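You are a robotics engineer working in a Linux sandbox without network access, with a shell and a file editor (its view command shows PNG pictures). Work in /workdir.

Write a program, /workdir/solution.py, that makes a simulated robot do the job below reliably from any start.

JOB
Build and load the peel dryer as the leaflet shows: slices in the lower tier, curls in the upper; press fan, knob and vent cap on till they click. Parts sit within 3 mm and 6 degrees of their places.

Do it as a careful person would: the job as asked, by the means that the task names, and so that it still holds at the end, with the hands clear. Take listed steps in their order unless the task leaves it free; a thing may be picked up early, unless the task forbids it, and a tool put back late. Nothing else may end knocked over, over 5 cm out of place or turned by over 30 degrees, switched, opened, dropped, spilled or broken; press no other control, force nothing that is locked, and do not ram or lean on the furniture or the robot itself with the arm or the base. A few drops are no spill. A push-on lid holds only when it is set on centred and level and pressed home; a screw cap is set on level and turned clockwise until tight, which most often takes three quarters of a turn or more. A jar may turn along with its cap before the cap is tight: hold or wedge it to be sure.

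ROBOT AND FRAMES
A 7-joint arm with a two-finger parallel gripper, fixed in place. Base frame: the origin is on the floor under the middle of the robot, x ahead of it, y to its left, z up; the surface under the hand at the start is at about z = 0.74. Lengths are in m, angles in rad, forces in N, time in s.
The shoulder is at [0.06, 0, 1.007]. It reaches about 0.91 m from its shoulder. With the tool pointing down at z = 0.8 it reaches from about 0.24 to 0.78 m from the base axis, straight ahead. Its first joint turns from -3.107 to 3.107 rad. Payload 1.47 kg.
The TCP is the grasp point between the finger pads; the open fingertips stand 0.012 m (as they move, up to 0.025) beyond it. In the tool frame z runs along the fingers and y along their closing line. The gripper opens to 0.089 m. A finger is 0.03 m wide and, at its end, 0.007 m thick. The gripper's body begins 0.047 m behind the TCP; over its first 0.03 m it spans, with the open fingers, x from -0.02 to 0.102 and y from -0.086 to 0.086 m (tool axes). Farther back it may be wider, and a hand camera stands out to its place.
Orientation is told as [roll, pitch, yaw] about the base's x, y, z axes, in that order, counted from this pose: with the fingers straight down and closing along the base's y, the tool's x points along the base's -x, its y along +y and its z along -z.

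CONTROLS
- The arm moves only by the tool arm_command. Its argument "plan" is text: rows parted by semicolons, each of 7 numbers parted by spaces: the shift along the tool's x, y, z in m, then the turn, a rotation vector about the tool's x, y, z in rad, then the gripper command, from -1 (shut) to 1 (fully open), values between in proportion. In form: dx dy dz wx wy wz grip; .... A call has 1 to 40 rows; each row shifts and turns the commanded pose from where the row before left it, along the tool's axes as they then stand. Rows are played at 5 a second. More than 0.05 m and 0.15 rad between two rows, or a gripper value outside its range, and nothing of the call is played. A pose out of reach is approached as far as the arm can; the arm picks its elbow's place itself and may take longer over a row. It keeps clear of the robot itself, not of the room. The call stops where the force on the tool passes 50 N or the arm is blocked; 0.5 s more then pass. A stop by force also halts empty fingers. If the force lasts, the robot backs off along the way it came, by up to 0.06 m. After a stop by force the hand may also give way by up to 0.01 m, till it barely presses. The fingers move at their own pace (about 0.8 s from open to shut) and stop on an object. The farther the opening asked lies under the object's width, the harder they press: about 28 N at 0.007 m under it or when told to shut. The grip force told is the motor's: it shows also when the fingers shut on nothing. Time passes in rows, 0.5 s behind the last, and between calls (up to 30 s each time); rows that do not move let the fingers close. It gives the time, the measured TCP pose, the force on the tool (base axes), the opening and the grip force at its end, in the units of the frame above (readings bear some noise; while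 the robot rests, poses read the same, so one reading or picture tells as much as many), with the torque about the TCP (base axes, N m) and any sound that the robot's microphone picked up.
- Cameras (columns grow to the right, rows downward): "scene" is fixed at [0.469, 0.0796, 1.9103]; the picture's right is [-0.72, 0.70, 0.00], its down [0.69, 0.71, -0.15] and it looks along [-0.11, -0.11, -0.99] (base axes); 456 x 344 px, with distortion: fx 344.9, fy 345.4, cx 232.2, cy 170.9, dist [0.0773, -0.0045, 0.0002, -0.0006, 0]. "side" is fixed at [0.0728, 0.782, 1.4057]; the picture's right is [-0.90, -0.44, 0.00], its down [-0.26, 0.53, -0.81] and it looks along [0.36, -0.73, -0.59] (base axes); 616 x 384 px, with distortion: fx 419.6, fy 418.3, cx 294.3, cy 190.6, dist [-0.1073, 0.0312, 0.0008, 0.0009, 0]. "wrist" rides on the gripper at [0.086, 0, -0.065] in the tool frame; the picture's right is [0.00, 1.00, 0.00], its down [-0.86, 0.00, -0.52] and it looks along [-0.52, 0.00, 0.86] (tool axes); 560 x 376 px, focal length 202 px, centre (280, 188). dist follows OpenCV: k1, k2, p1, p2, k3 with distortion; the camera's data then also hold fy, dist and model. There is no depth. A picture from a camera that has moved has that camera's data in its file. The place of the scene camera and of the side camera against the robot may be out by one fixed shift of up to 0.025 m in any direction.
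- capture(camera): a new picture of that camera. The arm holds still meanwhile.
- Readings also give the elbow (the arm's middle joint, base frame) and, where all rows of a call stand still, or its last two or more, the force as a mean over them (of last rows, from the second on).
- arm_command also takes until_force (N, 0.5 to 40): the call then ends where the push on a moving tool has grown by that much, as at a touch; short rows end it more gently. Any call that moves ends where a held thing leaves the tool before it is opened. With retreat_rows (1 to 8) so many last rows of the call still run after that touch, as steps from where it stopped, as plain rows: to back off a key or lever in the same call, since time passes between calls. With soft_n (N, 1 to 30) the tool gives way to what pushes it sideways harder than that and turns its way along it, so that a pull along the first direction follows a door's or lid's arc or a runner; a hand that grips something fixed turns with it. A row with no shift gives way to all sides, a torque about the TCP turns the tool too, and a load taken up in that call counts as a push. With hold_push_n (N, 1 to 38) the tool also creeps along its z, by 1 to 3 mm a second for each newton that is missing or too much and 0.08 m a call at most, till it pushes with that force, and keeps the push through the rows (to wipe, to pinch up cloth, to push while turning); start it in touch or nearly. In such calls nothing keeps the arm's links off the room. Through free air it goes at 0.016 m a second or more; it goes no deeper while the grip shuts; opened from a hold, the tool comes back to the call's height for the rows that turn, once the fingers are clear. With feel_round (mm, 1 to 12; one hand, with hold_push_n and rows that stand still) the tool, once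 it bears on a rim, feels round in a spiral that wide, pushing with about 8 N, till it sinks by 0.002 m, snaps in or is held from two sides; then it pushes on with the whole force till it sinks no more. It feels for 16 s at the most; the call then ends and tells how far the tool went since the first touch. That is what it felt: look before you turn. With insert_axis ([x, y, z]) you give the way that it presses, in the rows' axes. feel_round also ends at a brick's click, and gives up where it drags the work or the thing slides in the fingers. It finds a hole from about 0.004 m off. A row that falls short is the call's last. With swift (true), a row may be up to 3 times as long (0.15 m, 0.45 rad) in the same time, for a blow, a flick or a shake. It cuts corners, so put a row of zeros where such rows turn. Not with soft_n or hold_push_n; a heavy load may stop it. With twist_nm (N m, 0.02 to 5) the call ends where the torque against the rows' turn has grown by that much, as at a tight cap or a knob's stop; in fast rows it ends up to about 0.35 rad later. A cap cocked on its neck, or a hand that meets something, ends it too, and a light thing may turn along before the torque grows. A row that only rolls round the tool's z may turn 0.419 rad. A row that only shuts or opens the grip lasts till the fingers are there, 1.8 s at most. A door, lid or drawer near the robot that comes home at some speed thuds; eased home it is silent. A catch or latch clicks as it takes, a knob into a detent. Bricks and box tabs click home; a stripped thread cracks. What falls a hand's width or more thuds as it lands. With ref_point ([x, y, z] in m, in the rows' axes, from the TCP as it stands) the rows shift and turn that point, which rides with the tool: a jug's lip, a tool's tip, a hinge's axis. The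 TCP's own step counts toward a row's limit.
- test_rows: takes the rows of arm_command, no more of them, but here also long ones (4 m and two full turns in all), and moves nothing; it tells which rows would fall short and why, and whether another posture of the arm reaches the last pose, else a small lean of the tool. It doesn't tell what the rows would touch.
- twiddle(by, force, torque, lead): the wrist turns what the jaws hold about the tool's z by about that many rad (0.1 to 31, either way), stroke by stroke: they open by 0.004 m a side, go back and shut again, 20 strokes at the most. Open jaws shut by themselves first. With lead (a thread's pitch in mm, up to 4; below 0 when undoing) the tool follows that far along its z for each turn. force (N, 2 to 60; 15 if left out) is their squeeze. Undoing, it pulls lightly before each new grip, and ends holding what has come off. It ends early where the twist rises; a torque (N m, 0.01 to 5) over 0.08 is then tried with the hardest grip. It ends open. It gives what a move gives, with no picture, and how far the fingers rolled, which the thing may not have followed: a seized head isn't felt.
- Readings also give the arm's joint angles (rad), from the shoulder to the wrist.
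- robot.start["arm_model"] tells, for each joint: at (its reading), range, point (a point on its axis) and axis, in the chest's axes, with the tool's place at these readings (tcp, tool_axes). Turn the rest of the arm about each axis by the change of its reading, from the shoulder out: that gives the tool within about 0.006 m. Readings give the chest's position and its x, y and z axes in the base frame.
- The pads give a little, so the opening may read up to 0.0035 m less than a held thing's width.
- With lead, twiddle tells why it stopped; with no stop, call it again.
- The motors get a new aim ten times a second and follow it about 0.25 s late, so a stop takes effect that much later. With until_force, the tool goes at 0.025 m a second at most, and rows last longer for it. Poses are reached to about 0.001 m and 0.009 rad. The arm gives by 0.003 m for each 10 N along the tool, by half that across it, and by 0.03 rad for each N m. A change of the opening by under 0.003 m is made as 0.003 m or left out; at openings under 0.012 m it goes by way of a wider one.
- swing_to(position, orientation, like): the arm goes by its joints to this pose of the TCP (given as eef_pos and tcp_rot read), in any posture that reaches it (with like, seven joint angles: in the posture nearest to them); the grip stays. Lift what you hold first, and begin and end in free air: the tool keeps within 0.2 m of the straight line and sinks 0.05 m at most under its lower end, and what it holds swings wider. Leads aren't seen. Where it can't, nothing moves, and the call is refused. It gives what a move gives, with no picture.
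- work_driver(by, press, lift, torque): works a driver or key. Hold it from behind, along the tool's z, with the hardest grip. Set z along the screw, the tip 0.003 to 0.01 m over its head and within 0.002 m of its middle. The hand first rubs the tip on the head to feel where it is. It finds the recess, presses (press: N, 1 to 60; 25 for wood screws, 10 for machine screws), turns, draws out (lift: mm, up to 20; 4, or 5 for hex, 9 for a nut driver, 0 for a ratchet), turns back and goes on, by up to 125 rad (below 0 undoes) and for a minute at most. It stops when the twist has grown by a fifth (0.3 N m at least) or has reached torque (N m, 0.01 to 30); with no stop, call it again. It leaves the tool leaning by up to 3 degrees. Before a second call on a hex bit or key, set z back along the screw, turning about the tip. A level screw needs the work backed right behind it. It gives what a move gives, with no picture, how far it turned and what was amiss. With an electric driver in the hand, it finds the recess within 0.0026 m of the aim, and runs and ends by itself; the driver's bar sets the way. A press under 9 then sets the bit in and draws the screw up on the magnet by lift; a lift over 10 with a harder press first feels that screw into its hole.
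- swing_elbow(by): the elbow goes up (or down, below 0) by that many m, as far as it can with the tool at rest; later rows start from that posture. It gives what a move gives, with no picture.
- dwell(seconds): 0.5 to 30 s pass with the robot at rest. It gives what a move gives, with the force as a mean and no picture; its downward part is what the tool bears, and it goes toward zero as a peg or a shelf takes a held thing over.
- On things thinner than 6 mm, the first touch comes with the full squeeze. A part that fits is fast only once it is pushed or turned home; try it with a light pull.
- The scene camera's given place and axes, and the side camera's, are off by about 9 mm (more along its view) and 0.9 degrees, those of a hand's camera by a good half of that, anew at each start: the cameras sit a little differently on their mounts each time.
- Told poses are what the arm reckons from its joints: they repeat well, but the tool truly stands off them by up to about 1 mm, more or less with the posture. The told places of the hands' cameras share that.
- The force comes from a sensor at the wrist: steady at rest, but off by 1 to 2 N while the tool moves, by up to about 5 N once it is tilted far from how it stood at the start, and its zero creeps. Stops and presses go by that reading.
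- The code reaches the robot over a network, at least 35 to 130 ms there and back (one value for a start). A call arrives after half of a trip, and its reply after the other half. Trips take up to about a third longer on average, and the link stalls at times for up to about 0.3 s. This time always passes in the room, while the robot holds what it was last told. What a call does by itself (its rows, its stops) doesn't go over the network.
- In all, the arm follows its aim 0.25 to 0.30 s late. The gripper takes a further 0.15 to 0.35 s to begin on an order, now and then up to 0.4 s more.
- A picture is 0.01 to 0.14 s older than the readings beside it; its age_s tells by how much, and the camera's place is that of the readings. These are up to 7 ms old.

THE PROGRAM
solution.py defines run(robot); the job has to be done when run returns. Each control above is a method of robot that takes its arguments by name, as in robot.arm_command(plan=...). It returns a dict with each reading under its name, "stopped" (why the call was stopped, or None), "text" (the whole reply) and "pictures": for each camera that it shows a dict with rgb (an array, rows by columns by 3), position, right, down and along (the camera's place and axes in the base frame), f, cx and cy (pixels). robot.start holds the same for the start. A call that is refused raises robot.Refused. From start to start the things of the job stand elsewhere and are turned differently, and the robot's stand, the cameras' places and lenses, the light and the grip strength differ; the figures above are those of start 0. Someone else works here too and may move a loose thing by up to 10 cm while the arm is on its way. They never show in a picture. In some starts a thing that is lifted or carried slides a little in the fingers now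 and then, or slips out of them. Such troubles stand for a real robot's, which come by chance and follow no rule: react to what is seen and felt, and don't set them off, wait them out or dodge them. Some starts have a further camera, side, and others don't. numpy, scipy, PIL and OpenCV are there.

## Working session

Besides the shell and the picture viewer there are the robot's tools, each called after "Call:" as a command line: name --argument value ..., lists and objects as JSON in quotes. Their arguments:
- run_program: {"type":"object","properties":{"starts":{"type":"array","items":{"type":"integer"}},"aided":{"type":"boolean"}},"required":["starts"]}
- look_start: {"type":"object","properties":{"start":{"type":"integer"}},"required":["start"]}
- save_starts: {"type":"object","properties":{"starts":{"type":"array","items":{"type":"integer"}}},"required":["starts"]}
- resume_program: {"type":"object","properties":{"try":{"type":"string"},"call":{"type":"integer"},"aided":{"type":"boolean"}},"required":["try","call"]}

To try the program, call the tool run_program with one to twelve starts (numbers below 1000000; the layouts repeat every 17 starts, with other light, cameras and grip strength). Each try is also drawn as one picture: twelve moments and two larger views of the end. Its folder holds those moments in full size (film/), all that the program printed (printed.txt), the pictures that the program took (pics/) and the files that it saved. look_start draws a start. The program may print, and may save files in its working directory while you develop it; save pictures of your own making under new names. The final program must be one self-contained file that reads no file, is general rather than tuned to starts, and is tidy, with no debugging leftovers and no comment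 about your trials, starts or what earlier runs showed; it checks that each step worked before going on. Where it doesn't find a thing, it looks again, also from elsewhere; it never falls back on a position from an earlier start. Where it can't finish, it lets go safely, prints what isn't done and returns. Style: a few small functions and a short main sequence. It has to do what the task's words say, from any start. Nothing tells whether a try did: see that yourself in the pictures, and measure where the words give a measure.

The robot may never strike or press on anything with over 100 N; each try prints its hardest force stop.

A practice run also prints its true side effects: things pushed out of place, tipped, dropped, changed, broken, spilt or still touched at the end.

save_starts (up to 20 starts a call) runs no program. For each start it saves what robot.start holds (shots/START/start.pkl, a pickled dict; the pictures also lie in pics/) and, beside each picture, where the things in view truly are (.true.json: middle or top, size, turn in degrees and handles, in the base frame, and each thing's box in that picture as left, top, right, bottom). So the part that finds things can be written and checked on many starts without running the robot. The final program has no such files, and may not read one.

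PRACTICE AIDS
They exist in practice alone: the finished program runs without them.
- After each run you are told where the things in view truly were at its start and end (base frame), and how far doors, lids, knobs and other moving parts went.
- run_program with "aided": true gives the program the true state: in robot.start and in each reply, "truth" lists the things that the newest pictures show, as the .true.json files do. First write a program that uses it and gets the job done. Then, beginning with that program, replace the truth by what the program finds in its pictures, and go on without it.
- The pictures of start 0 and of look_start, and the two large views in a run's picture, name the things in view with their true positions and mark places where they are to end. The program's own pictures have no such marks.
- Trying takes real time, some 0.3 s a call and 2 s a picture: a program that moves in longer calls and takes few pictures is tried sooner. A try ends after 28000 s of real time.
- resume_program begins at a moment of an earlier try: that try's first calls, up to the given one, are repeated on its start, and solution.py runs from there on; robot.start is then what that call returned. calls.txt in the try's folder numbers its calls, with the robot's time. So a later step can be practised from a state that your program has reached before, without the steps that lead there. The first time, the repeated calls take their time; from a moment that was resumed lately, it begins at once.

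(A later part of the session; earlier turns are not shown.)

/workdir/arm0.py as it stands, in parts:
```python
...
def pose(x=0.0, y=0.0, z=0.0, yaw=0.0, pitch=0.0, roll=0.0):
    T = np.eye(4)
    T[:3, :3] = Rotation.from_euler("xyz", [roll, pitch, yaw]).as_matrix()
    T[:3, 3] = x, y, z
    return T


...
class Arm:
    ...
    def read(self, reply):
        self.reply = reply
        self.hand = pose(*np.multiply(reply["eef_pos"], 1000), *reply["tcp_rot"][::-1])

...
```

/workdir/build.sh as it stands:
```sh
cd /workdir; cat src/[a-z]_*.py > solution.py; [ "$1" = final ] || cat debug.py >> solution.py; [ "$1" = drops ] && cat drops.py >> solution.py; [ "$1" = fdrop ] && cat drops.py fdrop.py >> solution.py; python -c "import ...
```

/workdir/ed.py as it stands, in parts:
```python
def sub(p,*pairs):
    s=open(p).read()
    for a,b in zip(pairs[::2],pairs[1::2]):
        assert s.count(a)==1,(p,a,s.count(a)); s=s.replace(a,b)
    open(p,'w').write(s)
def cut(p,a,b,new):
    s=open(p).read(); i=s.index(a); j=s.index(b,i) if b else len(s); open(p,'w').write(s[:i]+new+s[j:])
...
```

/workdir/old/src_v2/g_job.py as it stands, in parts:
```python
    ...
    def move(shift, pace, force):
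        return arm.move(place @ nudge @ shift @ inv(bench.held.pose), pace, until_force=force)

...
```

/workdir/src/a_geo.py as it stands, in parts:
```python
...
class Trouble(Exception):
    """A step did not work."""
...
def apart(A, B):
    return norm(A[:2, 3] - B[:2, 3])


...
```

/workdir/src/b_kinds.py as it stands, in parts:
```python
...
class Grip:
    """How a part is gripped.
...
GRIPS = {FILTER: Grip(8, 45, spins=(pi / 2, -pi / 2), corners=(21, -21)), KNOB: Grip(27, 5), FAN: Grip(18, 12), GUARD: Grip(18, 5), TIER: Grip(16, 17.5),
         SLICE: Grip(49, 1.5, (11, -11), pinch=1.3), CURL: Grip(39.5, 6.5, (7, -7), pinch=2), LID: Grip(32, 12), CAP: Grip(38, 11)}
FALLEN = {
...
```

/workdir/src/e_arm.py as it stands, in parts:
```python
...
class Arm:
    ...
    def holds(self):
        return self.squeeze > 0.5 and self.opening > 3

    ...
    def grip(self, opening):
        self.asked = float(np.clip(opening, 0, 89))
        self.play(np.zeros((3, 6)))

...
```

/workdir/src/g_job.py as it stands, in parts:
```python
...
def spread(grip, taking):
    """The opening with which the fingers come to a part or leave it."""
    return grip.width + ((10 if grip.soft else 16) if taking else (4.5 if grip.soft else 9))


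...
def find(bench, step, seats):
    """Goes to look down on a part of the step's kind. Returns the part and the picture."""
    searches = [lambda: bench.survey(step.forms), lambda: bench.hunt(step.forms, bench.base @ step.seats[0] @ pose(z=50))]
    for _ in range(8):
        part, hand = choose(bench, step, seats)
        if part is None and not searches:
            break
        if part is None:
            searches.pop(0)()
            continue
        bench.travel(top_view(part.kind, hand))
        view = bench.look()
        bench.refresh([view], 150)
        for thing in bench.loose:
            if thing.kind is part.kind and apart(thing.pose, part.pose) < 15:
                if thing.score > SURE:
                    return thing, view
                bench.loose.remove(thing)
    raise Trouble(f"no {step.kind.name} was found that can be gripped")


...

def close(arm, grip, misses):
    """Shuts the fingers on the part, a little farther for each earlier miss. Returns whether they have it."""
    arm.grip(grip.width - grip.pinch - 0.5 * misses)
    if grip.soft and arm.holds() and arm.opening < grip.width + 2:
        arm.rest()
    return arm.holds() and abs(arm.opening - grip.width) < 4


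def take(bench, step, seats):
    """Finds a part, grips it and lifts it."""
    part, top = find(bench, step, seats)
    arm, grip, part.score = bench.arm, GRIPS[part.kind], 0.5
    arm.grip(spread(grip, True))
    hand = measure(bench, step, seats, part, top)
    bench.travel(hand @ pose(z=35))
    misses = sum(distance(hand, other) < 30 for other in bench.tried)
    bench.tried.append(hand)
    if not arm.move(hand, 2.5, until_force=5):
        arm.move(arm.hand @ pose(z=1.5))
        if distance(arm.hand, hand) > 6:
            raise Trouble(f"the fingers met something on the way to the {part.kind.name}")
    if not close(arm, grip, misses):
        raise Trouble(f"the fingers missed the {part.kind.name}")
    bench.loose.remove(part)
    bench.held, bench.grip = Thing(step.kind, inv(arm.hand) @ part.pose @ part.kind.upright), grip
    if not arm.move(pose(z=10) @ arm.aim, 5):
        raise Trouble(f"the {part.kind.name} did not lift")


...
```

Call:
run_program --starts '[139,140,143,102,103,114]' --aided true

```text
start 139: the program crashed; ended at 2 s after 1 calls; force stops 0; side effects: none; picture: runs/041_start139/film.png
truly, at the start (base frame, m): peel dryer base middle [0.422, 0.018, 0.776], turned -89.0 degrees; air filter middle [0.568, -0.381, 0.775], turned -90.0 degrees; fan guard middle [0.367, 0.196, 0.756], turned -91.0 degrees; drying tier middle [0.325, 0.395, 0.768], turned -91.0 degrees; mandarin slice middle [0.363, -0.136, 0.759], turned -90.0 degrees; mandarin slice middle [0.363, -0.216, 0.759], turned -90.0 degrees; mandarin slice middle [0.363, -0.296, 0.759], turned -90.0 degrees; mandarin slice middle [0.363, -0.376, 0.759], turned -90.0 degrees; drying tier middle [0.537, 0.193, 0.768], turned -91.0 degrees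; peel curl middle [0.296, -0.249, 0.759], turned -32.0 degrees; peel curl middle [0.469, -0.216, 0.759], turned -20.0 degrees; peel curl middle [0.481, -0.281, 0.759], turned -97.0 degrees; peel curl middle [0.482, -0.39, 0.759], turned 74.0 degrees; dryer lid middle [0.612, 0.373, 0.759], turned 84.0 degrees; fan middle [0.704, -0.287, 0.75], turned -149.0 degrees; vent cap middle [0.548, -0.27, 0.758], turned -170.0 degrees
truly, at the end (base frame, m): peel dryer base middle [0.422, 0.018, 0.776], turned -89.0 degrees; air filter middle [0.568, -0.381, 0.775], turned -90.0 degrees; fan guard middle [0.367, 0.196, 0.756], turned -91.0 degrees; drying tier middle [0.325, 0.395, 0.768], turned -91.0 degrees; mandarin slice middle [0.363, -0.136, 0.759], turned -90.0 degrees; mandarin slice middle [0.363, -0.216, 0.759], turned -90.0 degrees; mandarin slice middle [0.363, -0.296, 0.759], turned -90.0 degrees; mandarin slice middle [0.363, -0.376, 0.759], turned -90.0 degrees; drying tier middle [0.537, 0.193, 0.768], turned -91.0 degrees; peel curl middle [0.296, -0.249, 0.759], turned -32.0 degrees; peel curl middle [0.469, -0.216, 0.759], turned -20.0 degrees; peel curl middle [0.481, -0.281, 0.759], turned -97.0 degrees; peel curl middle [0.482, -0.39, 0.759], turned 74.0 degrees; dryer lid middle [0.612, 0.373, 0.759], turned 84.0 degrees; fan middle [0.704, -0.287, 0.75], turned -149.0 degrees; vent cap middle [0.548, -0.27, 0.758], turned -170.0 degrees
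Traceback (most recent call last):
  File "solution.py", line 517, in run
    spins = [s for s in bearing(at) + pi + radians(np.arange(-90, 90, 15)) if arm.reaches(at @ grip_pose(G, s, 0, 11, 0), pose(z=120) @ at @ grip_pose(G, s, 0, 11, 0))
                                                                                               ^^^^^^^^^
NameError: name 'grip_pose' is not defined

start 140: the program crashed; ended at 2 s after 1 calls; force stops 0; side effects: none; picture: runs/041_start140/film.png
truly, at the start (base frame, m): peel dryer base middle [0.391, 0.279, 0.776], turned 128.0 degrees; air filter middle [0.774, 0.094, 0.775], turned -45.0 degrees; fan guard middle [0.224, 0.367, 0.756], turned -45.0 degrees; drying tier middle [0.057, 0.544, 0.768], turned -139.0 degrees; mandarin slice middle [0.456, 0.124, 0.759], turned -45.0 degrees; mandarin slice middle [0.512, 0.067, 0.759], turned -45.0 degrees; mandarin slice middle [0.568, 0.01, 0.759], turned -45.0 degrees; mandarin slice middle [0.624, -0.047, 0.759], turned -45.0 degrees; drying tier middle [0.344, 0.487, 0.768], turned -45.0 degrees; peel curl middle [0.556, 0.11, 0.759], turned 61.0 degrees; peel curl middle [0.62, 0.155, 0.759], turned 57.0 degrees; peel curl middle [0.499, -0.013, 0.759], turned -115.0 degrees; peel curl middle [0.701, -0.017, 0.759], turned 29.0 degrees; dryer lid middle [0.242, 0.612, 0.759], turned -128.0 degrees; fan middle [0.633, 0.264, 0.758], turned 70.0 degrees; vent cap middle [0.691, 0.215, 0.758], turned 61.0 degrees
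truly, at the end (base frame, m): peel dryer base middle [0.391, 0.279, 0.776], turned 128.0 degrees; air filter middle [0.774, 0.094, 0.775], turned -45.0 degrees; fan guard middle [0.224, 0.367, 0.756], turned -45.0 degrees; drying tier middle [0.057, 0.544, 0.768], turned -139.0 degrees; mandarin slice middle [0.456, 0.124, 0.759], turned -45.0 degrees; mandarin slice middle [0.512, 0.067, 0.759], turned -45.0 degrees; mandarin slice middle [0.568, 0.01, 0.759], turned -45.0 degrees; mandarin slice middle [0.624, -0.047, 0.759], turned -45.0 degrees; drying tier middle [0.344, 0.487, 0.768], turned -45.0 degrees; peel curl middle [0.556, 0.11, 0.759], turned 61.0 degrees; peel curl middle [0.62, 0.155, 0.759], turned 57.0 degrees; peel curl middle [0.499, -0.013, 0.759], turned -115.0 degrees; peel curl middle [0.701, -0.017, 0.759], turned 29.0 degrees; dryer lid middle [0.242, 0.612, 0.759], turned -128.0 degrees; fan middle [0.633, 0.264, 0.758], turned 70.0 degrees; vent cap middle [0.691, 0.215, 0.758], turned 61.0 degrees
Traceback (most recent call last):
  File "solution.py", line 517, in run
    spins = [s for s in bearing(at) + pi + radians(np.arange(-90, 90, 15)) if arm.reaches(at @ grip_pose(G, s, 0, 11, 0), pose(z=120) @ at @ grip_pose(G, s, 0, 11, 0))
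                                                                                               ^^^^^^^^^
NameError: name 'grip_pose' is not defined

start 143: the program crashed; ended at 2 s after 1 calls; force stops 0; side effects: none; picture: runs/041_start143/film.png
truly, at the start (base frame, m): peel dryer base middle [0.428, 0.373, 0.776], turned -40.0 degrees; air filter middle [0.749, 0.122, 0.775], turned -42.0 degrees; fan guard middle [0.172, 0.368, 0.756], turned 130.0 degrees; drying tier middle [0.075, 0.567, 0.768], turned 159.0 degrees; mandarin slice middle [0.429, 0.136, 0.759], turned -42.0 degrees; mandarin slice middle [0.489, 0.082, 0.759], turned -42.0 degrees; mandarin slice middle [0.548, 0.028, 0.759], turned -42.0 degrees; mandarin slice middle [0.607, -0.026, 0.759], turned -42.0 degrees; drying tier middle [0.304, 0.517, 0.768], turned -46.0 degrees; peel curl middle [0.515, 0.24, 0.759], turned -77.0 degrees; peel curl middle [0.588, 0.095, 0.759], turned 7.0 degrees; peel curl middle [0.556, -0.076, 0.759], turned 66.0 degrees; peel curl middle [0.38, 0.098, 0.759], turned -54.0 degrees; dryer lid middle [0.217, 0.735, 0.757], turned 108.0 degrees; fan middle [0.571, 0.288, 0.758], turned -42.0 degrees; vent cap middle [0.709, 0.288, 0.75], turned 103.0 degrees
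truly, at the end (base frame, m): peel dryer base middle [0.428, 0.373, 0.776], turned -40.0 degrees; air filter middle [0.749, 0.122, 0.775], turned -42.0 degrees; fan guard middle [0.172, 0.368, 0.756], turned 130.0 degrees; drying tier middle [0.075, 0.567, 0.768], turned 159.0 degrees; mandarin slice middle [0.429, 0.136, 0.759], turned -42.0 degrees; mandarin slice middle [0.489, 0.082, 0.759], turned -42.0 degrees; mandarin slice middle [0.548, 0.028, 0.759], turned -42.0 degrees; mandarin slice middle [0.607, -0.026, 0.759], turned -42.0 degrees; drying tier middle [0.304, 0.517, 0.768], turned -46.0 degrees; peel curl middle [0.515, 0.24, 0.759], turned -77.0 degrees; peel curl middle [0.588, 0.095, 0.759], turned 7.0 degrees; peel curl middle [0.556, -0.076, 0.759], turned 66.0 degrees; peel curl middle [0.38, 0.098, 0.759], turned -54.0 degrees; dryer lid middle [0.217, 0.735, 0.757], turned 108.0 degrees; fan middle [0.571, 0.288, 0.758], turned -42.0 degrees; vent cap middle [0.709, 0.288, 0.75], turned 103.0 degrees
Traceback (most recent call last):
  File "solution.py", line 517, in run
    spins = [s for s in bearing(at) + pi + radians(np.arange(-90, 90, 15)) if arm.reaches(at @ grip_pose(G, s, 0, 11, 0), pose(z=120) @ at @ grip_pose(G, s, 0, 11, 0))
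                                                                                               ^^^^^^^^^
NameError: name 'grip_pose' is not defined

start 102: the program crashed; ended at 2 s after 1 calls; force stops 0; side effects: none; picture: runs/041_start102/film.png
truly, at the start (base frame, m): peel dryer base middle [0.44, -0.029, 0.776], turned -88.0 degrees; air filter middle [0.568, -0.431, 0.775], turned -90.0 degrees; fan guard middle [0.351, 0.175, 0.756], turned -94.0 degrees; drying tier middle [0.362, 0.344, 0.768], turned -94.0 degrees; mandarin slice middle [0.363, -0.186, 0.759], turned -90.0 degrees; mandarin slice middle [0.363, -0.266, 0.759], turned -90.0 degrees; mandarin slice middle [0.363, -0.346, 0.759], turned -90.0 degrees; mandarin slice middle [0.363, -0.426, 0.759], turned -90.0 degrees; drying tier middle [0.521, 0.164, 0.768], turned -94.0 degrees; peel curl middle [0.426, -0.196, 0.759], turned -1.0 degrees; peel curl middle [0.296, -0.288, 0.759], turned 116.0 degrees; peel curl middle [0.497, -0.335, 0.759], turned -44.0 degrees; peel curl middle [0.432, -0.415, 0.759], turned -52.0 degrees; dryer lid middle [0.53, 0.377, 0.759], turned 8.0 degrees; fan middle [0.676, -0.332, 0.75], turned 19.0 degrees; vent cap middle [0.736, -0.41, 0.75], turned 69.0 degrees
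truly, at the end (base frame, m): peel dryer base middle [0.44, -0.029, 0.776], turned -88.0 degrees; air filter middle [0.568, -0.431, 0.775], turned -90.0 degrees; fan guard middle [0.351, 0.175, 0.756], turned -94.0 degrees; drying tier middle [0.362, 0.344, 0.768], turned -94.0 degrees; mandarin slice middle [0.363, -0.186, 0.759], turned -90.0 degrees; mandarin slice middle [0.363, -0.266, 0.759], turned -90.0 degrees; mandarin slice middle [0.363, -0.346, 0.759], turned -90.0 degrees; mandarin slice middle [0.363, -0.426, 0.759], turned -90.0 degrees; drying tier middle [0.521, 0.164, 0.768], turned -94.0 degrees; peel curl middle [0.426, -0.196, 0.759], turned -1.0 degrees; peel curl middle [0.296, -0.288, 0.759], turned 116.0 degrees; peel curl middle [0.497, -0.335, 0.759], turned -44.0 degrees; peel curl middle [0.432, -0.415, 0.759], turned -52.0 degrees; dryer lid middle [0.53, 0.377, 0.759], turned 8.0 degrees; fan middle [0.676, -0.332, 0.75], turned 19.0 degrees; vent cap middle [0.736, -0.41, 0.75], turned 69.0 degrees
Traceback (most recent call last):
  File "solution.py", line 517, in run
    spins = [s for s in bearing(at) + pi + radians(np.arange(-90, 90, 15)) if arm.reaches(at @ grip_pose(G, s, 0, 11, 0), pose(z=120) @ at @ grip_pose(G, s, 0, 11, 0))
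                                                                                               ^^^^^^^^^
NameError: name 'grip_pose' is not defined

start 103: the program crashed; ended at 2 s after 1 calls; force stops 0; side effects: none; picture: runs/041_start103/film.png
truly, at the start (base frame, m): peel dryer base middle [0.403, 0.353, 0.776], turned -45.0 degrees; air filter middle [0.742, 0.132, 0.775], turned -45.0 degrees; fan guard middle [0.171, 0.371, 0.756], turned 144.0 degrees; drying tier middle [0.036, 0.51, 0.768], turned 49.0 degrees; mandarin slice middle [0.424, 0.161, 0.759], turned -45.0 degrees; mandarin slice middle [0.48, 0.104, 0.759], turned -45.0 degrees; mandarin slice middle [0.537, 0.047, 0.759], turned -45.0 degrees; mandarin slice middle [0.593, -0.009, 0.759], turned -45.0 degrees; drying tier middle [0.309, 0.523, 0.768], turned -45.0 degrees; peel curl middle [0.398, 0.069, 0.756], turned -35.0 degrees; peel curl middle [0.571, -0.082, 0.756], turned 37.0 degrees; peel curl middle [0.498, 0.189, 0.759], turned 94.0 degrees; peel curl middle [0.548, 0.15, 0.759], turned -36.0 degrees; dryer lid middle [0.159, 0.675, 0.759], turned -51.0 degrees; fan middle [0.568, 0.332, 0.758], turned -56.0 degrees; vent cap middle [0.706, 0.18, 0.758], turned -103.0 degrees
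truly, at the end (base frame, m): peel dryer base middle [0.403, 0.353, 0.776], turned -45.0 degrees; air filter middle [0.742, 0.132, 0.775], turned -45.0 degrees; fan guard middle [0.171, 0.371, 0.756], turned 144.0 degrees; drying tier middle [0.036, 0.51, 0.768], turned 49.0 degrees; mandarin slice middle [0.424, 0.161, 0.759], turned -45.0 degrees; mandarin slice middle [0.48, 0.104, 0.759], turned -45.0 degrees; mandarin slice middle [0.537, 0.047, 0.759], turned -45.0 degrees; mandarin slice middle [0.593, -0.009, 0.759], turned -45.0 degrees; drying tier middle [0.309, 0.523, 0.768], turned -45.0 degrees; peel curl middle [0.398, 0.069, 0.756], turned -35.0 degrees; peel curl middle [0.571, -0.082, 0.756], turned 37.0 degrees; peel curl middle [0.498, 0.189, 0.759], turned 94.0 degrees; peel curl middle [0.548, 0.15, 0.759], turned -36.0 degrees; dryer lid middle [0.159, 0.675, 0.759], turned -51.0 degrees; fan middle [0.568, 0.332, 0.758], turned -56.0 degrees; vent cap middle [0.706, 0.18, 0.758], turned -103.0 degrees
Traceback (most recent call last):
  File "solution.py", line 517, in run
    spins = [s for s in bearing(at) + pi + radians(np.arange(-90, 90, 15)) if arm.reaches(at @ grip_pose(G, s, 0, 11, 0), pose(z=120) @ at @ grip_pose(G, s, 0, 11, 0))
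                                                                                               ^^^^^^^^^
NameError: name 'grip_pose' is not defined

start 114: the program crashed; ended at 2 s after 1 calls; force stops 0; side effects: none; picture: runs/041_start114/film.png
truly, at the start (base frame, m): peel dryer base middle [0.466, -0.092, 0.776], turned -89.0 degrees; air filter middle [0.568, -0.481, 0.775], turned -90.0 degrees; fan guard middle [0.364, 0.085, 0.756], turned -87.0 degrees; drying tier middle [0.341, 0.259, 0.768], turned 27.0 degrees; mandarin slice middle [0.363, -0.236, 0.759], turned -90.0 degrees; mandarin slice middle [0.363, -0.316, 0.759], turned -90.0 degrees; mandarin slice middle [0.363, -0.396, 0.759], turned -90.0 degrees; mandarin slice middle [0.363, -0.476, 0.759], turned -90.0 degrees; drying tier middle [0.533, 0.094, 0.768], turned -87.0 degrees; peel curl middle [0.284, -0.475, 0.757], turned 14.0 degrees; peel curl middle [0.293, -0.346, 0.759], turned 39.0 degrees; peel curl middle [0.468, -0.395, 0.759], turned 50.0 degrees; peel curl middle [0.455, -0.472, 0.759], turned -3.0 degrees; dryer lid middle [0.537, 0.285, 0.759], turned 171.0 degrees; fan middle [0.542, -0.239, 0.758], turned -107.0 degrees; vent cap middle [0.694, -0.358, 0.75], turned 172.0 degrees
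truly, at the end (base frame, m): peel dryer base middle [0.466, -0.092, 0.776], turned -89.0 degrees; air filter middle [0.568, -0.481, 0.775], turned -90.0 degrees; fan guard middle [0.364, 0.085, 0.756], turned -87.0 degrees; drying tier middle [0.341, 0.259, 0.768], turned 27.0 degrees; mandarin slice middle [0.363, -0.236, 0.759], turned -90.0 degrees; mandarin slice middle [0.363, -0.316, 0.759], turned -90.0 degrees; mandarin slice middle [0.363, -0.396, 0.759], turned -90.0 degrees; mandarin slice middle [0.363, -0.476, 0.759], turned -90.0 degrees; drying tier middle [0.533, 0.094, 0.768], turned -87.0 degrees; peel curl middle [0.284, -0.475, 0.757], turned 14.0 degrees; peel curl middle [0.293, -0.346, 0.759], turned 39.0 degrees; peel curl middle [0.468, -0.395, 0.759], turned 50.0 degrees; peel curl middle [0.455, -0.472, 0.759], turned -3.0 degrees; dryer lid middle [0.537, 0.285, 0.759], turned 171.0 degrees; fan middle [0.542, -0.239, 0.758], turned -107.0 degrees; vent cap middle [0.694, -0.358, 0.75], turned 172.0 degrees
Traceback (most recent call last):
  File "solution.py", line 517, in run
    spins = [s for s in bearing(at) + pi + radians(np.arange(-90, 90, 15)) if arm.reaches(at @ grip_pose(G, s, 0, 11, 0), pose(z=120) @ at @ grip_pose(G, s, 0, 11, 0))
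                                                                                               ^^^^^^^^^
NameError: name 'grip_pose' is not defined
```

```bash
cd /workdir && sh build.sh final && cp -r src old/src_v8
grep -h ^END runs/037_*/log.txt | cut -c1-260; grep -h "  inspect" runs/037_start145/log.txt | cut -c1-260 | tail -9; cat src/c_vision.py | sed -n 1,199p | grep -n "^def \|^class \|    def "
```

```text
END filter 1.0; fan 0.2; guard 0.2; tier 1.1 1.2; slice 1.9/0.9 2.4/1.8 0.4/1.2 1.4/1.5; curl 1.1/0.3 1.6/0.8 1.4/0.3 1.3/0.9; lid 1.5; cap 1.5
END filter 0.7; fan 0.0; guard 0.0; tier 1.4 1.0; slice 2.8/1.4 1.4/0.0 1.4/0.0 2.2/1.0; curl 1.4/1.0 1.4/1.0 0.0/1.0 1.4/1.0; lid 1.0; cap 1.0
END filter 0.6; fan 0.6; guard 1.6; tier 0.9 0.9; slice 1.7/1.2 2.5/2.5 1.3/0.7 0.9/0.9; curl 0.8/0.4 1.3/0.7 1.4/1.8 1.3/1.1; lid 0.6; cap 0.6
END filter 1.0; fan 0.0; guard 1.0; tier 1.0 1.4; slice 1.4/1.0 2.0/1.0 1.0/1.4 1.0/0.0; curl 2.2/1.0 1.0/1.0 1.4/0.0 1.4/0.0; lid 0.0; cap 0.0
END filter 0.8; fan 0.6; guard 0.6; tier 1.3 0.4; slice 0.3/1.5 0.4/1.6 0.4/1.6 1.1/1.5; curl 1.9/1.5 0.3/0.6 0.6/0.7 0.6/0.6; lid 1.0; cap 1.0
END filter 1.2; fan 0.9; guard 1.6; tier 0.9 0.8; slice 0.9/1.7 1.3/0.8 1.1/0.7 1.3/0.7; curl 0.7/1.5 0.1/0.7 1.1/0.7 0.3/0.7; lid 0.5; cap 0.5
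END filter 1.0; fan 0.2; guard 1.1; tier 0.2 1.4; slice 1.3/1.2 1.7/1.8 1.4/1.2 1.5/1.7; curl 1.0/0.8 0.7/1.2 0.5/1.5 2.3/2.5; lid 0.8; cap 0.8
END filter 1.0; fan 0.0; guard 0.0; tier 0.0 1.0; slice 1.4/1.4 1.0/1.0 0.0/0.0 1.0/1.0; curl 0.0/1.0 1.0/0.0 2.0/1.0 1.4/1.0; lid 1.0; cap 1.0
END filter 0.6; fan 0.6; guard 0.6; tier 0.9 0.9; slice 1.5/0.7 1.7/0.9 1.5/0.9 2.6/1.8; curl 2.2/1.4 1.7/0.9 0.5/1.2 1.9/1.4; lid 1.4; cap 1.4
END filter 0.3; fan 0.6; guard 1.1; tier 0.6 0.6; slice 0.1/0.7 1.5/1.1 2.2/2.3 0.5/0.9; curl 1.4/0.7 2.2/1.9 1.7/1.1 0.5/0.9; lid 1.6; cap 1.6
END filter 0.7; fan 0.0; guard 0.0; tier 1.4 1.0; slice 2.2/1.0 1.0/1.0 0.0/1.4 1.0/1.0; curl 3.6/2.8 2.0/1.0 1.4/1.0 0.0/1.0; lid 1.0; cap 1.0
END filter 0.4; fan 0.4; guard 1.3; tier 1.4 1.8; slice 2.0/0.8 0.9/0.7 1.2/0.7 0.4/1.6; curl 1.0/1.5 1.9/0.6 2.5/0.7 2.5/0.6; lid 0.4; cap 0.4
  inspect 4 built; awry [] loose [] true [[0.5, -0.3, -1.2], [-0.4, 0.2, -1.4], [0.1, 0.7, -1.3], [0.9, 0.0, -1.1]]
  inspect 1 built; awry [] loose [([-1.0, -0.1, 106.2, 0.1, -0.0, 1.1], 0.82)] true []
  inspect 2 built; awry [] loose [] true [[0.3, 0.4, 0.2]]
  inspect 1 built; awry [] loose [] true [[1.0, 0.5, -0.1]]
  inspect 2 built; awry [] loose [] true [[0.2, 0.2, -0.3], [0.9, 0.6, -0.2]]
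  inspect 3 built; awry [[-2.3, 0.1, -0.0, 0.0, 0.0, 0.0]] loose [] true [[-0.1, -1.3, -0.3], [0.1, 0.2, -0.3], [0.7, 0.6, -0.2]]
  inspect 3 built; awry [] loose [] true [[1.3, 1.8, 0.0], [0.2, 0.5, -0.2], [0.7, 0.9, -0.1]]
  inspect 4 built; awry [] loose [] true [[1.4, 1.6, -0.1], [0.2, 0.3, -0.3], [0.8, 0.7, -0.2], [0.6, -0.8, -0.2]]
  inspect 1 built; awry [] loose [] true [[0.7, -0.1, 0.3]]
8:class Camera:
10:    def __init__(self):
16:class Thing:
21:    def solids(self):
25:def sample(image, uv):
30:def grain(image, faint=0.12):
38:def doubled(direction):
43:class View:
45:    def __init__(self, camera, picture, hand, solids):
51:    def behind(self, solids):
56:    def in_hand(self, solids):
61:    def project(self, points):
65:    def inside(self, uv):
68:    def colours(self, points):
71:    def sees(self, points, solids=()):
75:    def shows(self, kind, T):
79:    def tints(self, colour, points):
83:    def trace(self, kind, T):
97:    def marks(self, kind, T, window):
115:    def search(self, kind, T, span):
124:        def response(layer, points, weights):
144:def fit(kind, T, views, slack):
150:        def misses(x):
164:def support(kind, T, views):
174:def likeness(kind, T, views, trust=0.0):
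180:def settle(kind, T, views, heights=(0,), trust=0.0, tilts=(0.4,)):
182:    def fitted(start, tilt):
193:def distinct(things, least=SURE):
```

```bash
cd /workdir && ls -la runs/*/log.pkl 2>/dev/null | awk '{print $5, $9}' | tail -20; ls *.pkl; cat src/c_vision.py; cat bench_at.py; df -h . | tail -1
```

```text
3171865 runs/015_start0/log.pkl
5 runs/016_start0/log.pkl
3812530 runs/017_start1/log.pkl
5075679 runs/019_start0/log.pkl
5075691 runs/020_start0/log.pkl
5 runs/022_start10/log.pkl
5 runs/023_start10/log.pkl
5 runs/024_start5/log.pkl
6344556 runs/025_start6/log.pkl
6344556 runs/026_start6/log.pkl
5076663 runs/027_start6/log.pkl
14727113 runs/035_start131/log.pkl
16643307 runs/035_start132/log.pkl
13446438 runs/035_start133/log.pkl
19842441 runs/035_start134/log.pkl
13447630 runs/035_start135/log.pkl
13446075 runs/035_start136/log.pkl
13449302 runs/035_start137/log.pkl
12167372 runs/035_start138/log.pkl
4486096 runs/036_start132/log.pkl
cal.pkl
cal0.pkl
cal3.pkl
survey.pkl
# ---------------------------------------------------------------- seeing

FAINT = 0.3
SURE = 0.45
TRUST = 0.75


class Camera:
    """Where the camera sits on the hand, and what white looks like to it."""
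    def __init__(self):
        self.mount = pose(-86.35, 0, 64.45, pitch=radians(-31.15)) @ pose(roll=pi, yaw=pi / 2)
        self.white = np.full(3, 0.7, np.float32)


@dataclass(eq=False)
class Thing:
    kind: Kind
    pose: np.ndarray
    score: float = 1.0

    def solids(self):
        return moved(self.kind.solids, self.pose)


def sample(image, uv):
    uv = uv.astype(np.float32)
    return cv2.remap(image, uv[..., 0], uv[..., 1], cv2.INTER_CUBIC, borderMode=cv2.BORDER_REPLICATE)


def grain(image, faint=0.12):
    """Per pixel, the cosine and sine of twice the edge's direction, fading where the edge is faint."""
    soft = cv2.GaussianBlur(np.log(np.maximum(image, 0) + 0.1), (0, 0), 0.6)
    gx, gy = cv2.Sobel(soft, -1, 1, 0, scale=0.25), cv2.Sobel(soft, -1, 0, 1, scale=0.25)
    xx, xy, yy = (gx * gx).sum(-1), (gx * gy).sum(-1), (gy * gy).sum(-1)
    return np.dstack([yy - xx, -2 * xy]) / (xx + yy + faint ** 2)[..., None]


def doubled(direction):
    angle = 2 * np.arctan2(direction[:, 1], direction[:, 0])
    return np.c_[np.cos(angle), np.sin(angle)]


class View:
    """One picture, with the hand's pose and the solids that may hide things in it."""
    def __init__(self, camera, picture, hand, solids):
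        self.camera, self.hand, self.solids = camera, hand, solids
        self.image = picture["rgb"].astype(np.float32) / 255
        self.focal, self.centre = picture["f"], np.array([picture["cx"], picture["cy"]])
        self.light, self.grain = self.image ** 2.2, grain(self.image)

    def behind(self, solids):
        view = copy(self)
        view.solids = self.solids + solids
        return view

    def in_hand(self, solids):
        view = copy(self)
        view.hand, view.solids = np.eye(4), solids
        return view

    def project(self, points):
        seen = apply(inv(self.hand @ self.camera.mount), points)
        return seen[..., :2] / np.maximum(seen[..., 2:], 1) * self.focal + self.centre

    def inside(self, uv):
        return ((uv > 4) & (uv < np.array(self.image.shape[1::-1]) - 5)).all(axis=-1)

    def colours(self, points):
        return sample(self.image, self.project(points)) / self.camera.white

    def sees(self, points, solids=()):
        eye = (self.hand @ self.camera.mount)[:3, 3]
        return self.inside(self.project(points)) & ~hidden(points, eye, [*self.solids, *solids])

    def shows(self, kind, T):
        """What share of the part's outline is in sight."""
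        return self.sees(apply(T, kind.outline[:, :3])).mean()

    def tints(self, colour, points):
        """For each of the points that is in sight, whether it has the colour."""
        return colour(*self.colours(points[None])[0].T)[self.sees(points)]

    def trace(self, kind, T):
        """The edge points of a part at T that are in sight, their pixels and their directions."""
        edges = np.vstack([kind.edges, kind.fine]) if distance(T, self.hand) < 270 else kind.edges
        edges = edges[self.sees(apply(T, edges[:, :3]), moved(kind.solids, T))]
        if len(kind.rings):
            hull = kind.rings[cv2.convexHull(self.project(apply(T, kind.rings[:, :3])).astype(np.float32), returnPoints=False)[:, 0], :3]
            way = np.r_[0, np.cumsum(norm(np.diff(hull, axis=0, append=hull[:1]), axis=1))]
            here, ahead, behind = (np.array([np.interp(np.arange(40) * way[-1] / 40 + shift, way[:-1], c, period=way[-1]) for c in hull.T]).T
                                   for shift in (0, 1.5, -1.5))
            edges = np.vstack([edges, np.c_[here, ahead - behind][self.sees(apply(T, here))]])
        uv = self.project(apply(T, edges[:, :3]))
        along = self.project(apply(T, edges[:, :3] + 0.1 * edges[:, 3:])) - uv
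        return edges[:, :3], uv, along / (norm(along, axis=1, keepdims=True) + 1e-9)

    def marks(self, kind, T, window):
        """Edge points of the part, the picture's strongest edge near each, and that edge's normal."""
        points, uv, along = self.trace(kind, T)
        across, steps = along[:, ::-1] * [1, -1], np.arange(-window - 1, window + 1.1, 0.25)
        if not len(uv):
            return points, uv, across
        probe = uv[:, None] + steps[:, None] * across[:, None]
        profile = sum(sample(self.light, probe + k * along[:, None]) for k in (-1, 0, 1)) / 3
        contrast = norm(profile[:, 6:] - profile[:, :-6], axis=-1)
        middle = contrast[:, 1:-1]
        peaks = np.where((middle >= contrast[:, 2:]) & (middle > contrast[:, :-2]), middle, 0)
        best = (peaks * np.exp(-(steps[4:-4] / window) ** 2)).argmax(axis=1)
        rows = np.arange(len(uv))
        a, b, c = (contrast[rows, best + k] for k in range(3))
        shift = steps[best + 4] + 0.125 * (a - c) / np.minimum(a - 2 * b + c, -1e-6)
        ok = peaks[rows, best] > 0.1 * profile.mean(axis=(1, 2))
        return points[ok], (uv + shift[:, None] * across)[ok], across[ok]

    def search(self, kind, T, span):
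        """Likely poses of a part within span of T, in T's plane, the best first."""
        cell = 1.0 if span + kind.radius < 100 else max(2.0, kind.radius / 55)
        size = int(kind.radius / cell) + 2
        axis = np.arange(-int(span / cell) - size, int(span / cell) + size + 1) * cell
        grid = apply(T, np.dstack([*np.meshgrid(axis, axis), np.full((len(axis),) * 2, kind.outline[0, 2])]))
        flat, valid = self.colours(grid), self.inside(self.project(grid))
        layers = [*np.moveaxis(grain(flat) * valid[..., None], -1, 0), kind.colour(*np.moveaxis(flat, -1, 0)) & valid]

        def response(layer, points, weights):
            kernel = np.zeros((2 * size + 1,) * 2, np.float32)
            np.add.at(kernel, tuple(np.rint(points[:, 1::-1] / cell).astype(int).T + size), weights / len(points))
            return cv2.filter2D(layer.astype(np.float32), -1, kernel, borderType=cv2.BORDER_CONSTANT)

        yaws, scores = np.arange(-kind.period / 2, kind.period / 2 + 1e-6, 2.5 * cell / kind.radius), []
        for yaw in yaws:
            turn = pose(yaw=yaw)
            points, weights = apply(turn, kind.outline[:, :3]), doubled(apply(turn, kind.outline[:, 3:]))
            shape = response(layers[0], points, weights[:, 0]) + response(layers[1], points, weights[:, 1])
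            scores.append(shape * np.minimum(0.15 + 2 * response(layers[2], apply(turn, kind.patch[:, :3]), 1), 1))
        best, found = np.max(scores, axis=0), []
        best[np.hypot(*np.meshgrid(axis, axis)) > span] = 0
        while len(found) < kind.count + 2 and best.max() > 0.15:
            row, column = np.unravel_index(best.argmax(), best.shape)
            found.append(T @ pose(axis[column], axis[row], yaw=yaws[np.argmax([s[row, column] for s in scores])]))
            cv2.circle(best, (int(column), int(row)), size, 0, -1)
        return found


def fit(kind, T, views, slack):
    """Settles a part's pose on its edges; slack tells how far each of the six numbers may be out."""
    x, slack = np.zeros(6), np.asarray(slack, float) + 1e-9
    for window in (4, 3, 2.5, 2, 1.5, 1.5):
        marks = [view.marks(kind, T @ pose(*x), window) for view in views]

        def misses(x):
            at = T @ pose(*x)
            return np.concatenate([((view.project(apply(at, points)) - uv) * across).sum(axis=1)
                                   for view, (points, uv, across) in zip(views, marks)])

        miss, step = misses(x), np.zeros(6)
        J = np.array([misses(x + d) - miss for d in np.eye(6) * 1e-4]).T / 1e-4
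        for _ in range(4):
            weighted = J.T / (1 + ((miss + J @ step) * 4 / window) ** 2)
            step = -np.linalg.solve(weighted @ J + np.diag(slack ** -2), weighted @ miss + x * slack ** -2)
        x = x + step
    return T @ pose(*x)


def support(kind, T, views):
    """How well the pictures bear out a part at T, from 0 to 1."""
    votes = []
    for view in views:
        _, uv, along = view.trace(kind, T)
        if len(uv):
            votes.extend((sample(view.grain, uv[None])[0] * doubled(along)).sum(axis=1))
    return np.sum(votes) / (len(votes) + 0.1 * len(kind.outline))


def likeness(kind, T, views, trust=0.0):
    """The support of the part's edges, scaled down as far as trust where its colour is missing."""
    tints = np.concatenate([view.tints(kind.colour, apply(T, kind.patch[:, :3])) for view in views])
    return kind.favour * support(kind, T, views) * min(1.0, trust + tints.sum() / (kind.share * max(len(tints), 1)))


def settle(kind, T, views, heights=(0,), trust=0.0, tilts=(0.4,)):
    """The best fit near T: level, tried from several heights along the line of sight, or else plainly tilted."""
    def fitted(start, tilt):
        return fit(kind, start, views, [6, 6, 6 if len(views) > 1 else 1, tilt, tilt, 0.1 * bool(kind.period)])

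    ray = (views[0].hand @ views[0].camera.mount - T)[:3, 3]
    fits = [fitted(pose(*ray * height / ray[2]) @ levelled(T), 0.002) for height in heights]
    starts = [T] + leaning(levelled(T), () if kind.period else tilts, 6)
    fits += [F for F in (fitted(start, kind.tilt * len(tilts)) for start in starts) if 0.6 < F[2, 2] < np.cos(kind.tilt)]
    things = [Thing(kind, F, likeness(kind, F, views, trust)) for F in fits]
    return max(things, key=lambda thing: thing.score - 0.03 * (thing.pose[2, 2] < np.cos(kind.tilt)))


def distinct(things, least=SURE):
    """The things that are seen well enough; of those that claim the same place, the best seen."""
    kept = []
    for thing in sorted(things, key=lambda thing: -thing.score):
        if thing.score > least and all(apart(thing.pose, other.pose) > min(thing.kind.radius, other.kind.radius) for other in kept):
            kept.append(thing)
    return kept
from dev import *
class R: pass
def bench_at(run,i):
    V,L=loadrun(run); p=L[i]; import re
    r=R(); r.start=p.get('start') or pickle.load(open(f"/workdir/shots/{re.search(r'start(\d+)',run).group(1)}/start.pkl",'rb'))
    b=Bench(r); b.camera.mount,b.camera.white,b.base,b.leaflet=p['mount'],p['white'],p['base'],pad(p['leaflet'])
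    b.footing=p.get('footing',b.base); b.built=[Thing(KINDS[k],T) for k,T in p['built']]; b.loose=[Thing(KINDS[k],T,s) for k,T,s in p['loose']]; b.arm.hand=b.arm.aim=p['hand']; b.holder=pad(p.get('holder') or [])
    first=[Thing(KINDS[k],T) for k,T,s in next(q for q in L if q['loose'])['loose']]
    b.spots=p.get('spots') or [s for s in (pose(*(a.pose + c.pose)[:2, 3] / 2, TABLE) for a, c in combinations_with_replacement(first, 2)) if all(apart(s,t.pose)>50 for t in first if t.kind is SLICE)]
    return b,V,L
/dev/vda        252G  2.1G   80G   3% /
```

```bash
cd /workdir && python - <<'E'
import glob,re
import numpy as np
for d in sorted(glob.glob('runs/03[017]_*')):
    L=open(d+'/log.txt').read().split('\n'); step=None; out=[]
    for l in L:
        if l.startswith('STEP'): step=l[5:]
        m=re.match(r'  inspect (\d) built; awry (\[.*\]) loose (\[.*\]) true (\[.*\])',l)
        if m and step in('slice','curl'):
            a=eval(m[2]); t=eval(m[4])
            if a or prev_a: out.append(f"{step[0]}{m[1]} " + ','.join(f'{np.hypot(*x[:2]):.1f}' for x in a)+' T'+','.join(f'{np.hypot(*x[:2]):.1f}' for x in t if x!=''))
            prev_a=bool(a)
        elif m: prev_a=False
    if out and d[5:8]!='030': print(d[5:],' | '.join(out)[:330])
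E
```

```text
031_start124 s4 0.3 T0.8,0.5,0.9,1.2 | s4 0.8 T0.8,0.5,0.9,0.9 | s4 0.7 T0.6,0.7,0.7,0.8 | s4 1.4 T0.8,0.4,0.9,1.8 | s4 0.6 T0.7,0.5,0.9,1.4 | c2 2.3 T1.2,0.1 | c2  T1.0,0.3
031_start128 c1 1.9 T2.1 | c1 1.8 T2.1 | c1  T1.0
037_start124 s4 2.6 T1.0,1.6,0.8,3.8 | s4  T1.0,1.7,0.8,1.4
037_start126 s3 2.3 T1.4,0.4,1.9 | s3  T1.6,0.4,0.2 | c4 2.6 T0.2,2.3,0.2,0.9 | c4  T0.2,1.0,0.3,0.7
037_start139 s2 2.3 T2.5,1.5 | s2  T1.1,1.8
037_start141 s3 2.6 T1.3,0.9,0.8 | s3  T1.3,0.2,0.8 | c4 2.3 T1.0,0.8,1.0,1.5 | c4 2.1 T1.2,0.8,1.2,1.3 | c4  T1.1,0.7,0.8,1.4
037_start145 c3 2.3 T1.3,0.2,0.9 | c3  T2.2,0.5,1.1
```

```bash
cd /workdir && cat ed.py | head -20; grep -c "pressed False" runs/0{29,30,31,37}_*/log.txt | grep -v ":0"; python - <<'E'
from ed import *
sub(B, 'Grip(49, 1.5, (11, -11), pinch=1.3)', 'Grip(49, 1.5, (11, -11), pinch=2)')
cut(G, 'def close(arm, grip, misses):', 'def take(', '''def close(arm, grip, misses):
    """Shuts the fingers on the part, a little farther after a miss; unless they have it, they open again at once."""
    arm.grip(grip.width - grip.pinch - 0.5 * min(misses, 2))
    if not arm.holds() or abs(arm.opening - grip.width) > (1.5 if arm.stopped else 4):
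        arm.grip(spread(grip, True) - 4)
        raise Trouble("the fingers did not get hold of the part")


''')
sub(G, '''    if not close(arm, grip, misses):
        raise Trouble(f"the fingers missed the {part.kind.name}")
''', '''    close(arm, grip, misses)
''', '''    if not arm.move(pose(z=10) @ arm.aim, 5):''', '''    if not (arm.move(pose(z=10) @ arm.aim, 5) and arm.holds()):''',
'''        for thing in bench.loose:
            if thing.kind is part.kind and apart(thing.pose, part.pose) < 15:
                if thing.score > SURE:
                    return thing, view
                bench.loose.remove(thing)
''', '''        for thing in [thing for thing in bench.loose if thing.kind is part.kind and apart(thing.pose, part.pose) < 15]:
            if thing.score > SURE:
                return thing, view
            bench.loose.remove(thing)
''')
E
grep -n "def close" -A8 src/g_job.py
```

```text
def sub(p,*pairs):
    s=open(p).read()
    for a,b in zip(pairs[::2],pairs[1::2]):
        assert s.count(a)==1,(p,a,s.count(a)); s=s.replace(a,b)
    open(p,'w').write(s)
def cut(p,a,b,new):
    s=open(p).read(); i=s.index(a); j=s.index(b,i) if b else len(s); open(p,'w').write(s[:i]+new+s[j:])
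A,B,C,D,E,F,G=['/workdir/src/'+n+'.py' for n in 'a_geo b_kinds c_vision d_world e_arm f_bench g_job'.split()]
runs/030_start115/log.txt:3
183:def close(arm, grip, misses):
184-    """Shuts the fingers on the part, a little farther after a miss; unless they have it, they open again at once."""
185-    arm.grip(grip.width - grip.pinch - 0.5 * min(misses, 2))
186-    if not arm.holds() or abs(arm.opening - grip.width) > (1.5 if arm.stopped else 4):
187-        arm.grip(spread(grip, True) - 4)
188-        raise Trouble("the fingers did not get hold of the part")
189-
190-
191-def take(bench, step, seats):
```

```bash
cd /workdir && python - <<'E'
from ed import *
cut(G, 'def close(arm, grip, misses):', 'def take(', '''def close(arm, grip, misses):
    """Shuts the fingers on the part, a little farther for each earlier miss. Returns whether they have it."""
    arm.grip(grip.width - grip.pinch - 0.5 * min(misses, 3))
    return arm.holds() and abs(arm.opening - grip.width) < (1.5 if arm.stopped else 4)


''')
sub(G, '''    close(arm, grip, misses)
''', '''    if not close(arm, grip, misses):
        raise Trouble(f"the fingers missed the {part.kind.name}")
''')
E
grep -n -B14 -A4 "pressed False" runs/030_start115/log.txt | cut -c1-170 | head -75; grep ^END runs/030_start115/log.txt
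```

```text
162-      move (0.8,) {} True left [-0.4, 0.2, -1.4] F [0.3, 0.0, 3.4]
163-      move (0.8,) {} True left [-0.4, 0.2, -2.9] F [-0.1, -0.3, 5.2]
164-      move (0.8,) {} True left [-0.4, 0.1, -4.4] F [-1.6, -1.4, 8.7]
165-      move (0.8,) {} True left [-0.6, 0.0, -5.8] F [-2.3, -3.2, 12.0]
166-      move (0.8,) {} True left [-0.8, -0.3, -7.3] F [-3.0, -3.8, 13.7]
167-      move (0.8,) {} True left [-1.0, -0.6, -8.8] F [-2.9, -3.7, 16.3]
168-      move (0.8,) {} True left [-1.3, -1.0, -10.3] F [-3.6, -4.2, 17.9]
169-      move (0.8,) {} True left [-1.5, -1.3, -11.7] F [-3.6, -3.8, 20.5]
170-      move (0.8,) {} True left [-1.8, -1.6, -13.2] F [-4.8, -5.2, 23.9]
171-      move (0.8,) {} True left [-2.3, -2.1, -14.7] F [-4.3, -3.9, 24.6]
172-      move (0.8,) {} True left [-2.7, -2.5, -16.1] F [-5.4, -5.2, 28.0]
173-      move (0.8,) {} True left [-3.2, -2.9, -17.6] F [-4.7, -4.5, 28.8]
174-      move (0.8,) {} True left [-3.6, -3.3, -19.1] F [-6.3, -5.7, 32.1]
175-      grip 60 -> 59.7 0.0
176:  pressed False  max 32.1
177-    pic 22 call 186 t 351.1 [447.4, 344.0, 914.2, 0.2, 11.2, -138.2]
178-    pic 23 call 189 t 353.6 [511.2, 400.2, 884.9, 0.1, 11.4, -138.2]
179-    track base [-0.1, -0.4, 0.1, 0.0, -0.1, 0.0] 0.89
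180-  inspect 1 built; awry [] loose [] true [[0.0, 1.0, 0.8]]
--
186-      move (0.8,) {} True left [-0.1, 0.4, -1.4] F [-0.6, -1.2, 4.4]
187-      move (0.8,) {} True left [-0.1, 0.2, -2.9] F [-1.7, -2.0, 5.9]
188-      move (0.8,) {} True left [-0.3, 0.2, -4.4] F [-1.9, -1.8, 8.5]
189-      move (0.8,) {} True left [-0.4, 0.0, -5.8] F [-3.3, -2.9, 11.9]
190-      move (0.8,) {} True left [-0.7, -0.2, -7.3] F [-4.0, -3.6, 13.5]
191-      move (0.8,) {} True left [-1.0, -0.6, -8.8] F [-3.9, -3.4, 16.2]
192-      move (0.8,) {} True left [-1.4, -0.9, -10.3] F [-4.7, -3.9, 17.9]
193-      move (0.8,) {} True left [-1.9, -1.2, -11.7] F [-6.1, -5.2, 21.3]
194-      move (0.8,) {} True left [-2.4, -1.6, -13.2] F [-5.2, -4.2, 22.0]
195-      move (0.8,) {} True left [-2.9, -2.0, -14.7] F [-5.3, -3.8, 24.6]
196-      move (0.8,) {} True left [-3.4, -2.3, -16.1] F [-5.1, -4.9, 26.0]
197-      move (0.8,) {} True left [-3.8, -2.8, -17.5] F [-5.0, -4.7, 28.6]
198-      move (0.8,) {} True left [-4.2, -3.3, -19.0] F [-5.6, -5.3, 30.3]
199-      grip 60 -> 60.5 0.1
200:  pressed False  max 30.3
201-    pic 24 call 211 t 386.6 [447.2, 343.5, 914.6, 0.0, 11.3, -138.3]
202-    pic 25 call 214 t 388.9 [510.7, 400.3, 885.0, 0.0, 11.3, -138.3]
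203-    track base [0.1, -0.1, -0.3, -0.0, -0.0, -0.0] 0.89
204-  inspect 1 built; awry [] loose [] true [[-0.1, 0.9, 1.1]]
--
211-      move (0.8,) {} True left [-0.2, 0.1, -2.9] F [-0.3, 0.0, 4.5]
212-      move (0.8,) {} True left [-0.2, -0.1, -4.4] F [-1.6, -1.0, 7.8]
213-      move (0.8,) {} True left [-0.4, -0.1, -5.8] F [-2.4, -3.2, 11.3]
214-      move (0.8,) {} True left [-0.6, -0.5, -7.3] F [-4.1, -3.1, 13.0]
215-      move (0.8,) {} True left [-1.0, -0.8, -8.8] F [-2.8, -3.3, 15.5]
216-      move (0.8,) {} True left [-1.2, -1.1, -10.2] F [-3.6, -4.0, 17.2]
217-      move (0.8,) {} True left [-1.5, -1.5, -11.7] F [-3.1, -3.6, 19.4]
218-      move (0.8,) {} True left [-1.8, -1.8, -13.2] F [-5.0, -4.9, 23.1]
219-      move (0.8,) {} True left [-2.3, -2.3, -14.7] F [-4.2, -3.8, 23.7]
220-      move (0.8,) {} True left [-2.7, -2.7, -16.1] F [-5.9, -5.4, 27.2]
221-      move (0.8,) {} True left [-3.3, -3.2, -17.6] F [-5.2, -4.4, 28.1]
222-      move (0.8,) {} True left [-3.7, -3.5, -19.1] F [-5.1, -4.2, 30.6]
223-      heard snap stopped None [-0.1, -0.1, -0.1] [0.03, -0.02, 0.0]
224-      grip 60 -> 60.5 0.0
225:  pressed False snap max 30.6
226-    pic 26 call 236 t 421.2 [447.1, 344.0, 914.4, -0.2, 11.5, -138.5]
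227-    pic 27 call 239 t 423.5 [510.3, 400.2, 884.1, -0.2, 11.5, -138.5]
228-    track base [-0.1, 0.1, 0.1, 0.0, -0.0, 0.0] 0.89
229-  inspect 1 built; awry [] loose [] true [[0.2, 1.1, 0.0]]
END filter 1.4; fan 0.5; guard 1.5; tier 0.5 0.5; slice 1.2/0.8 0.6/0.2 0.6/0.2 2.2/2.4; curl 0.9/1.2 1.6/1.8 1.3/1.0 0.6/0.8; lid 0.5; cap 0.5
```

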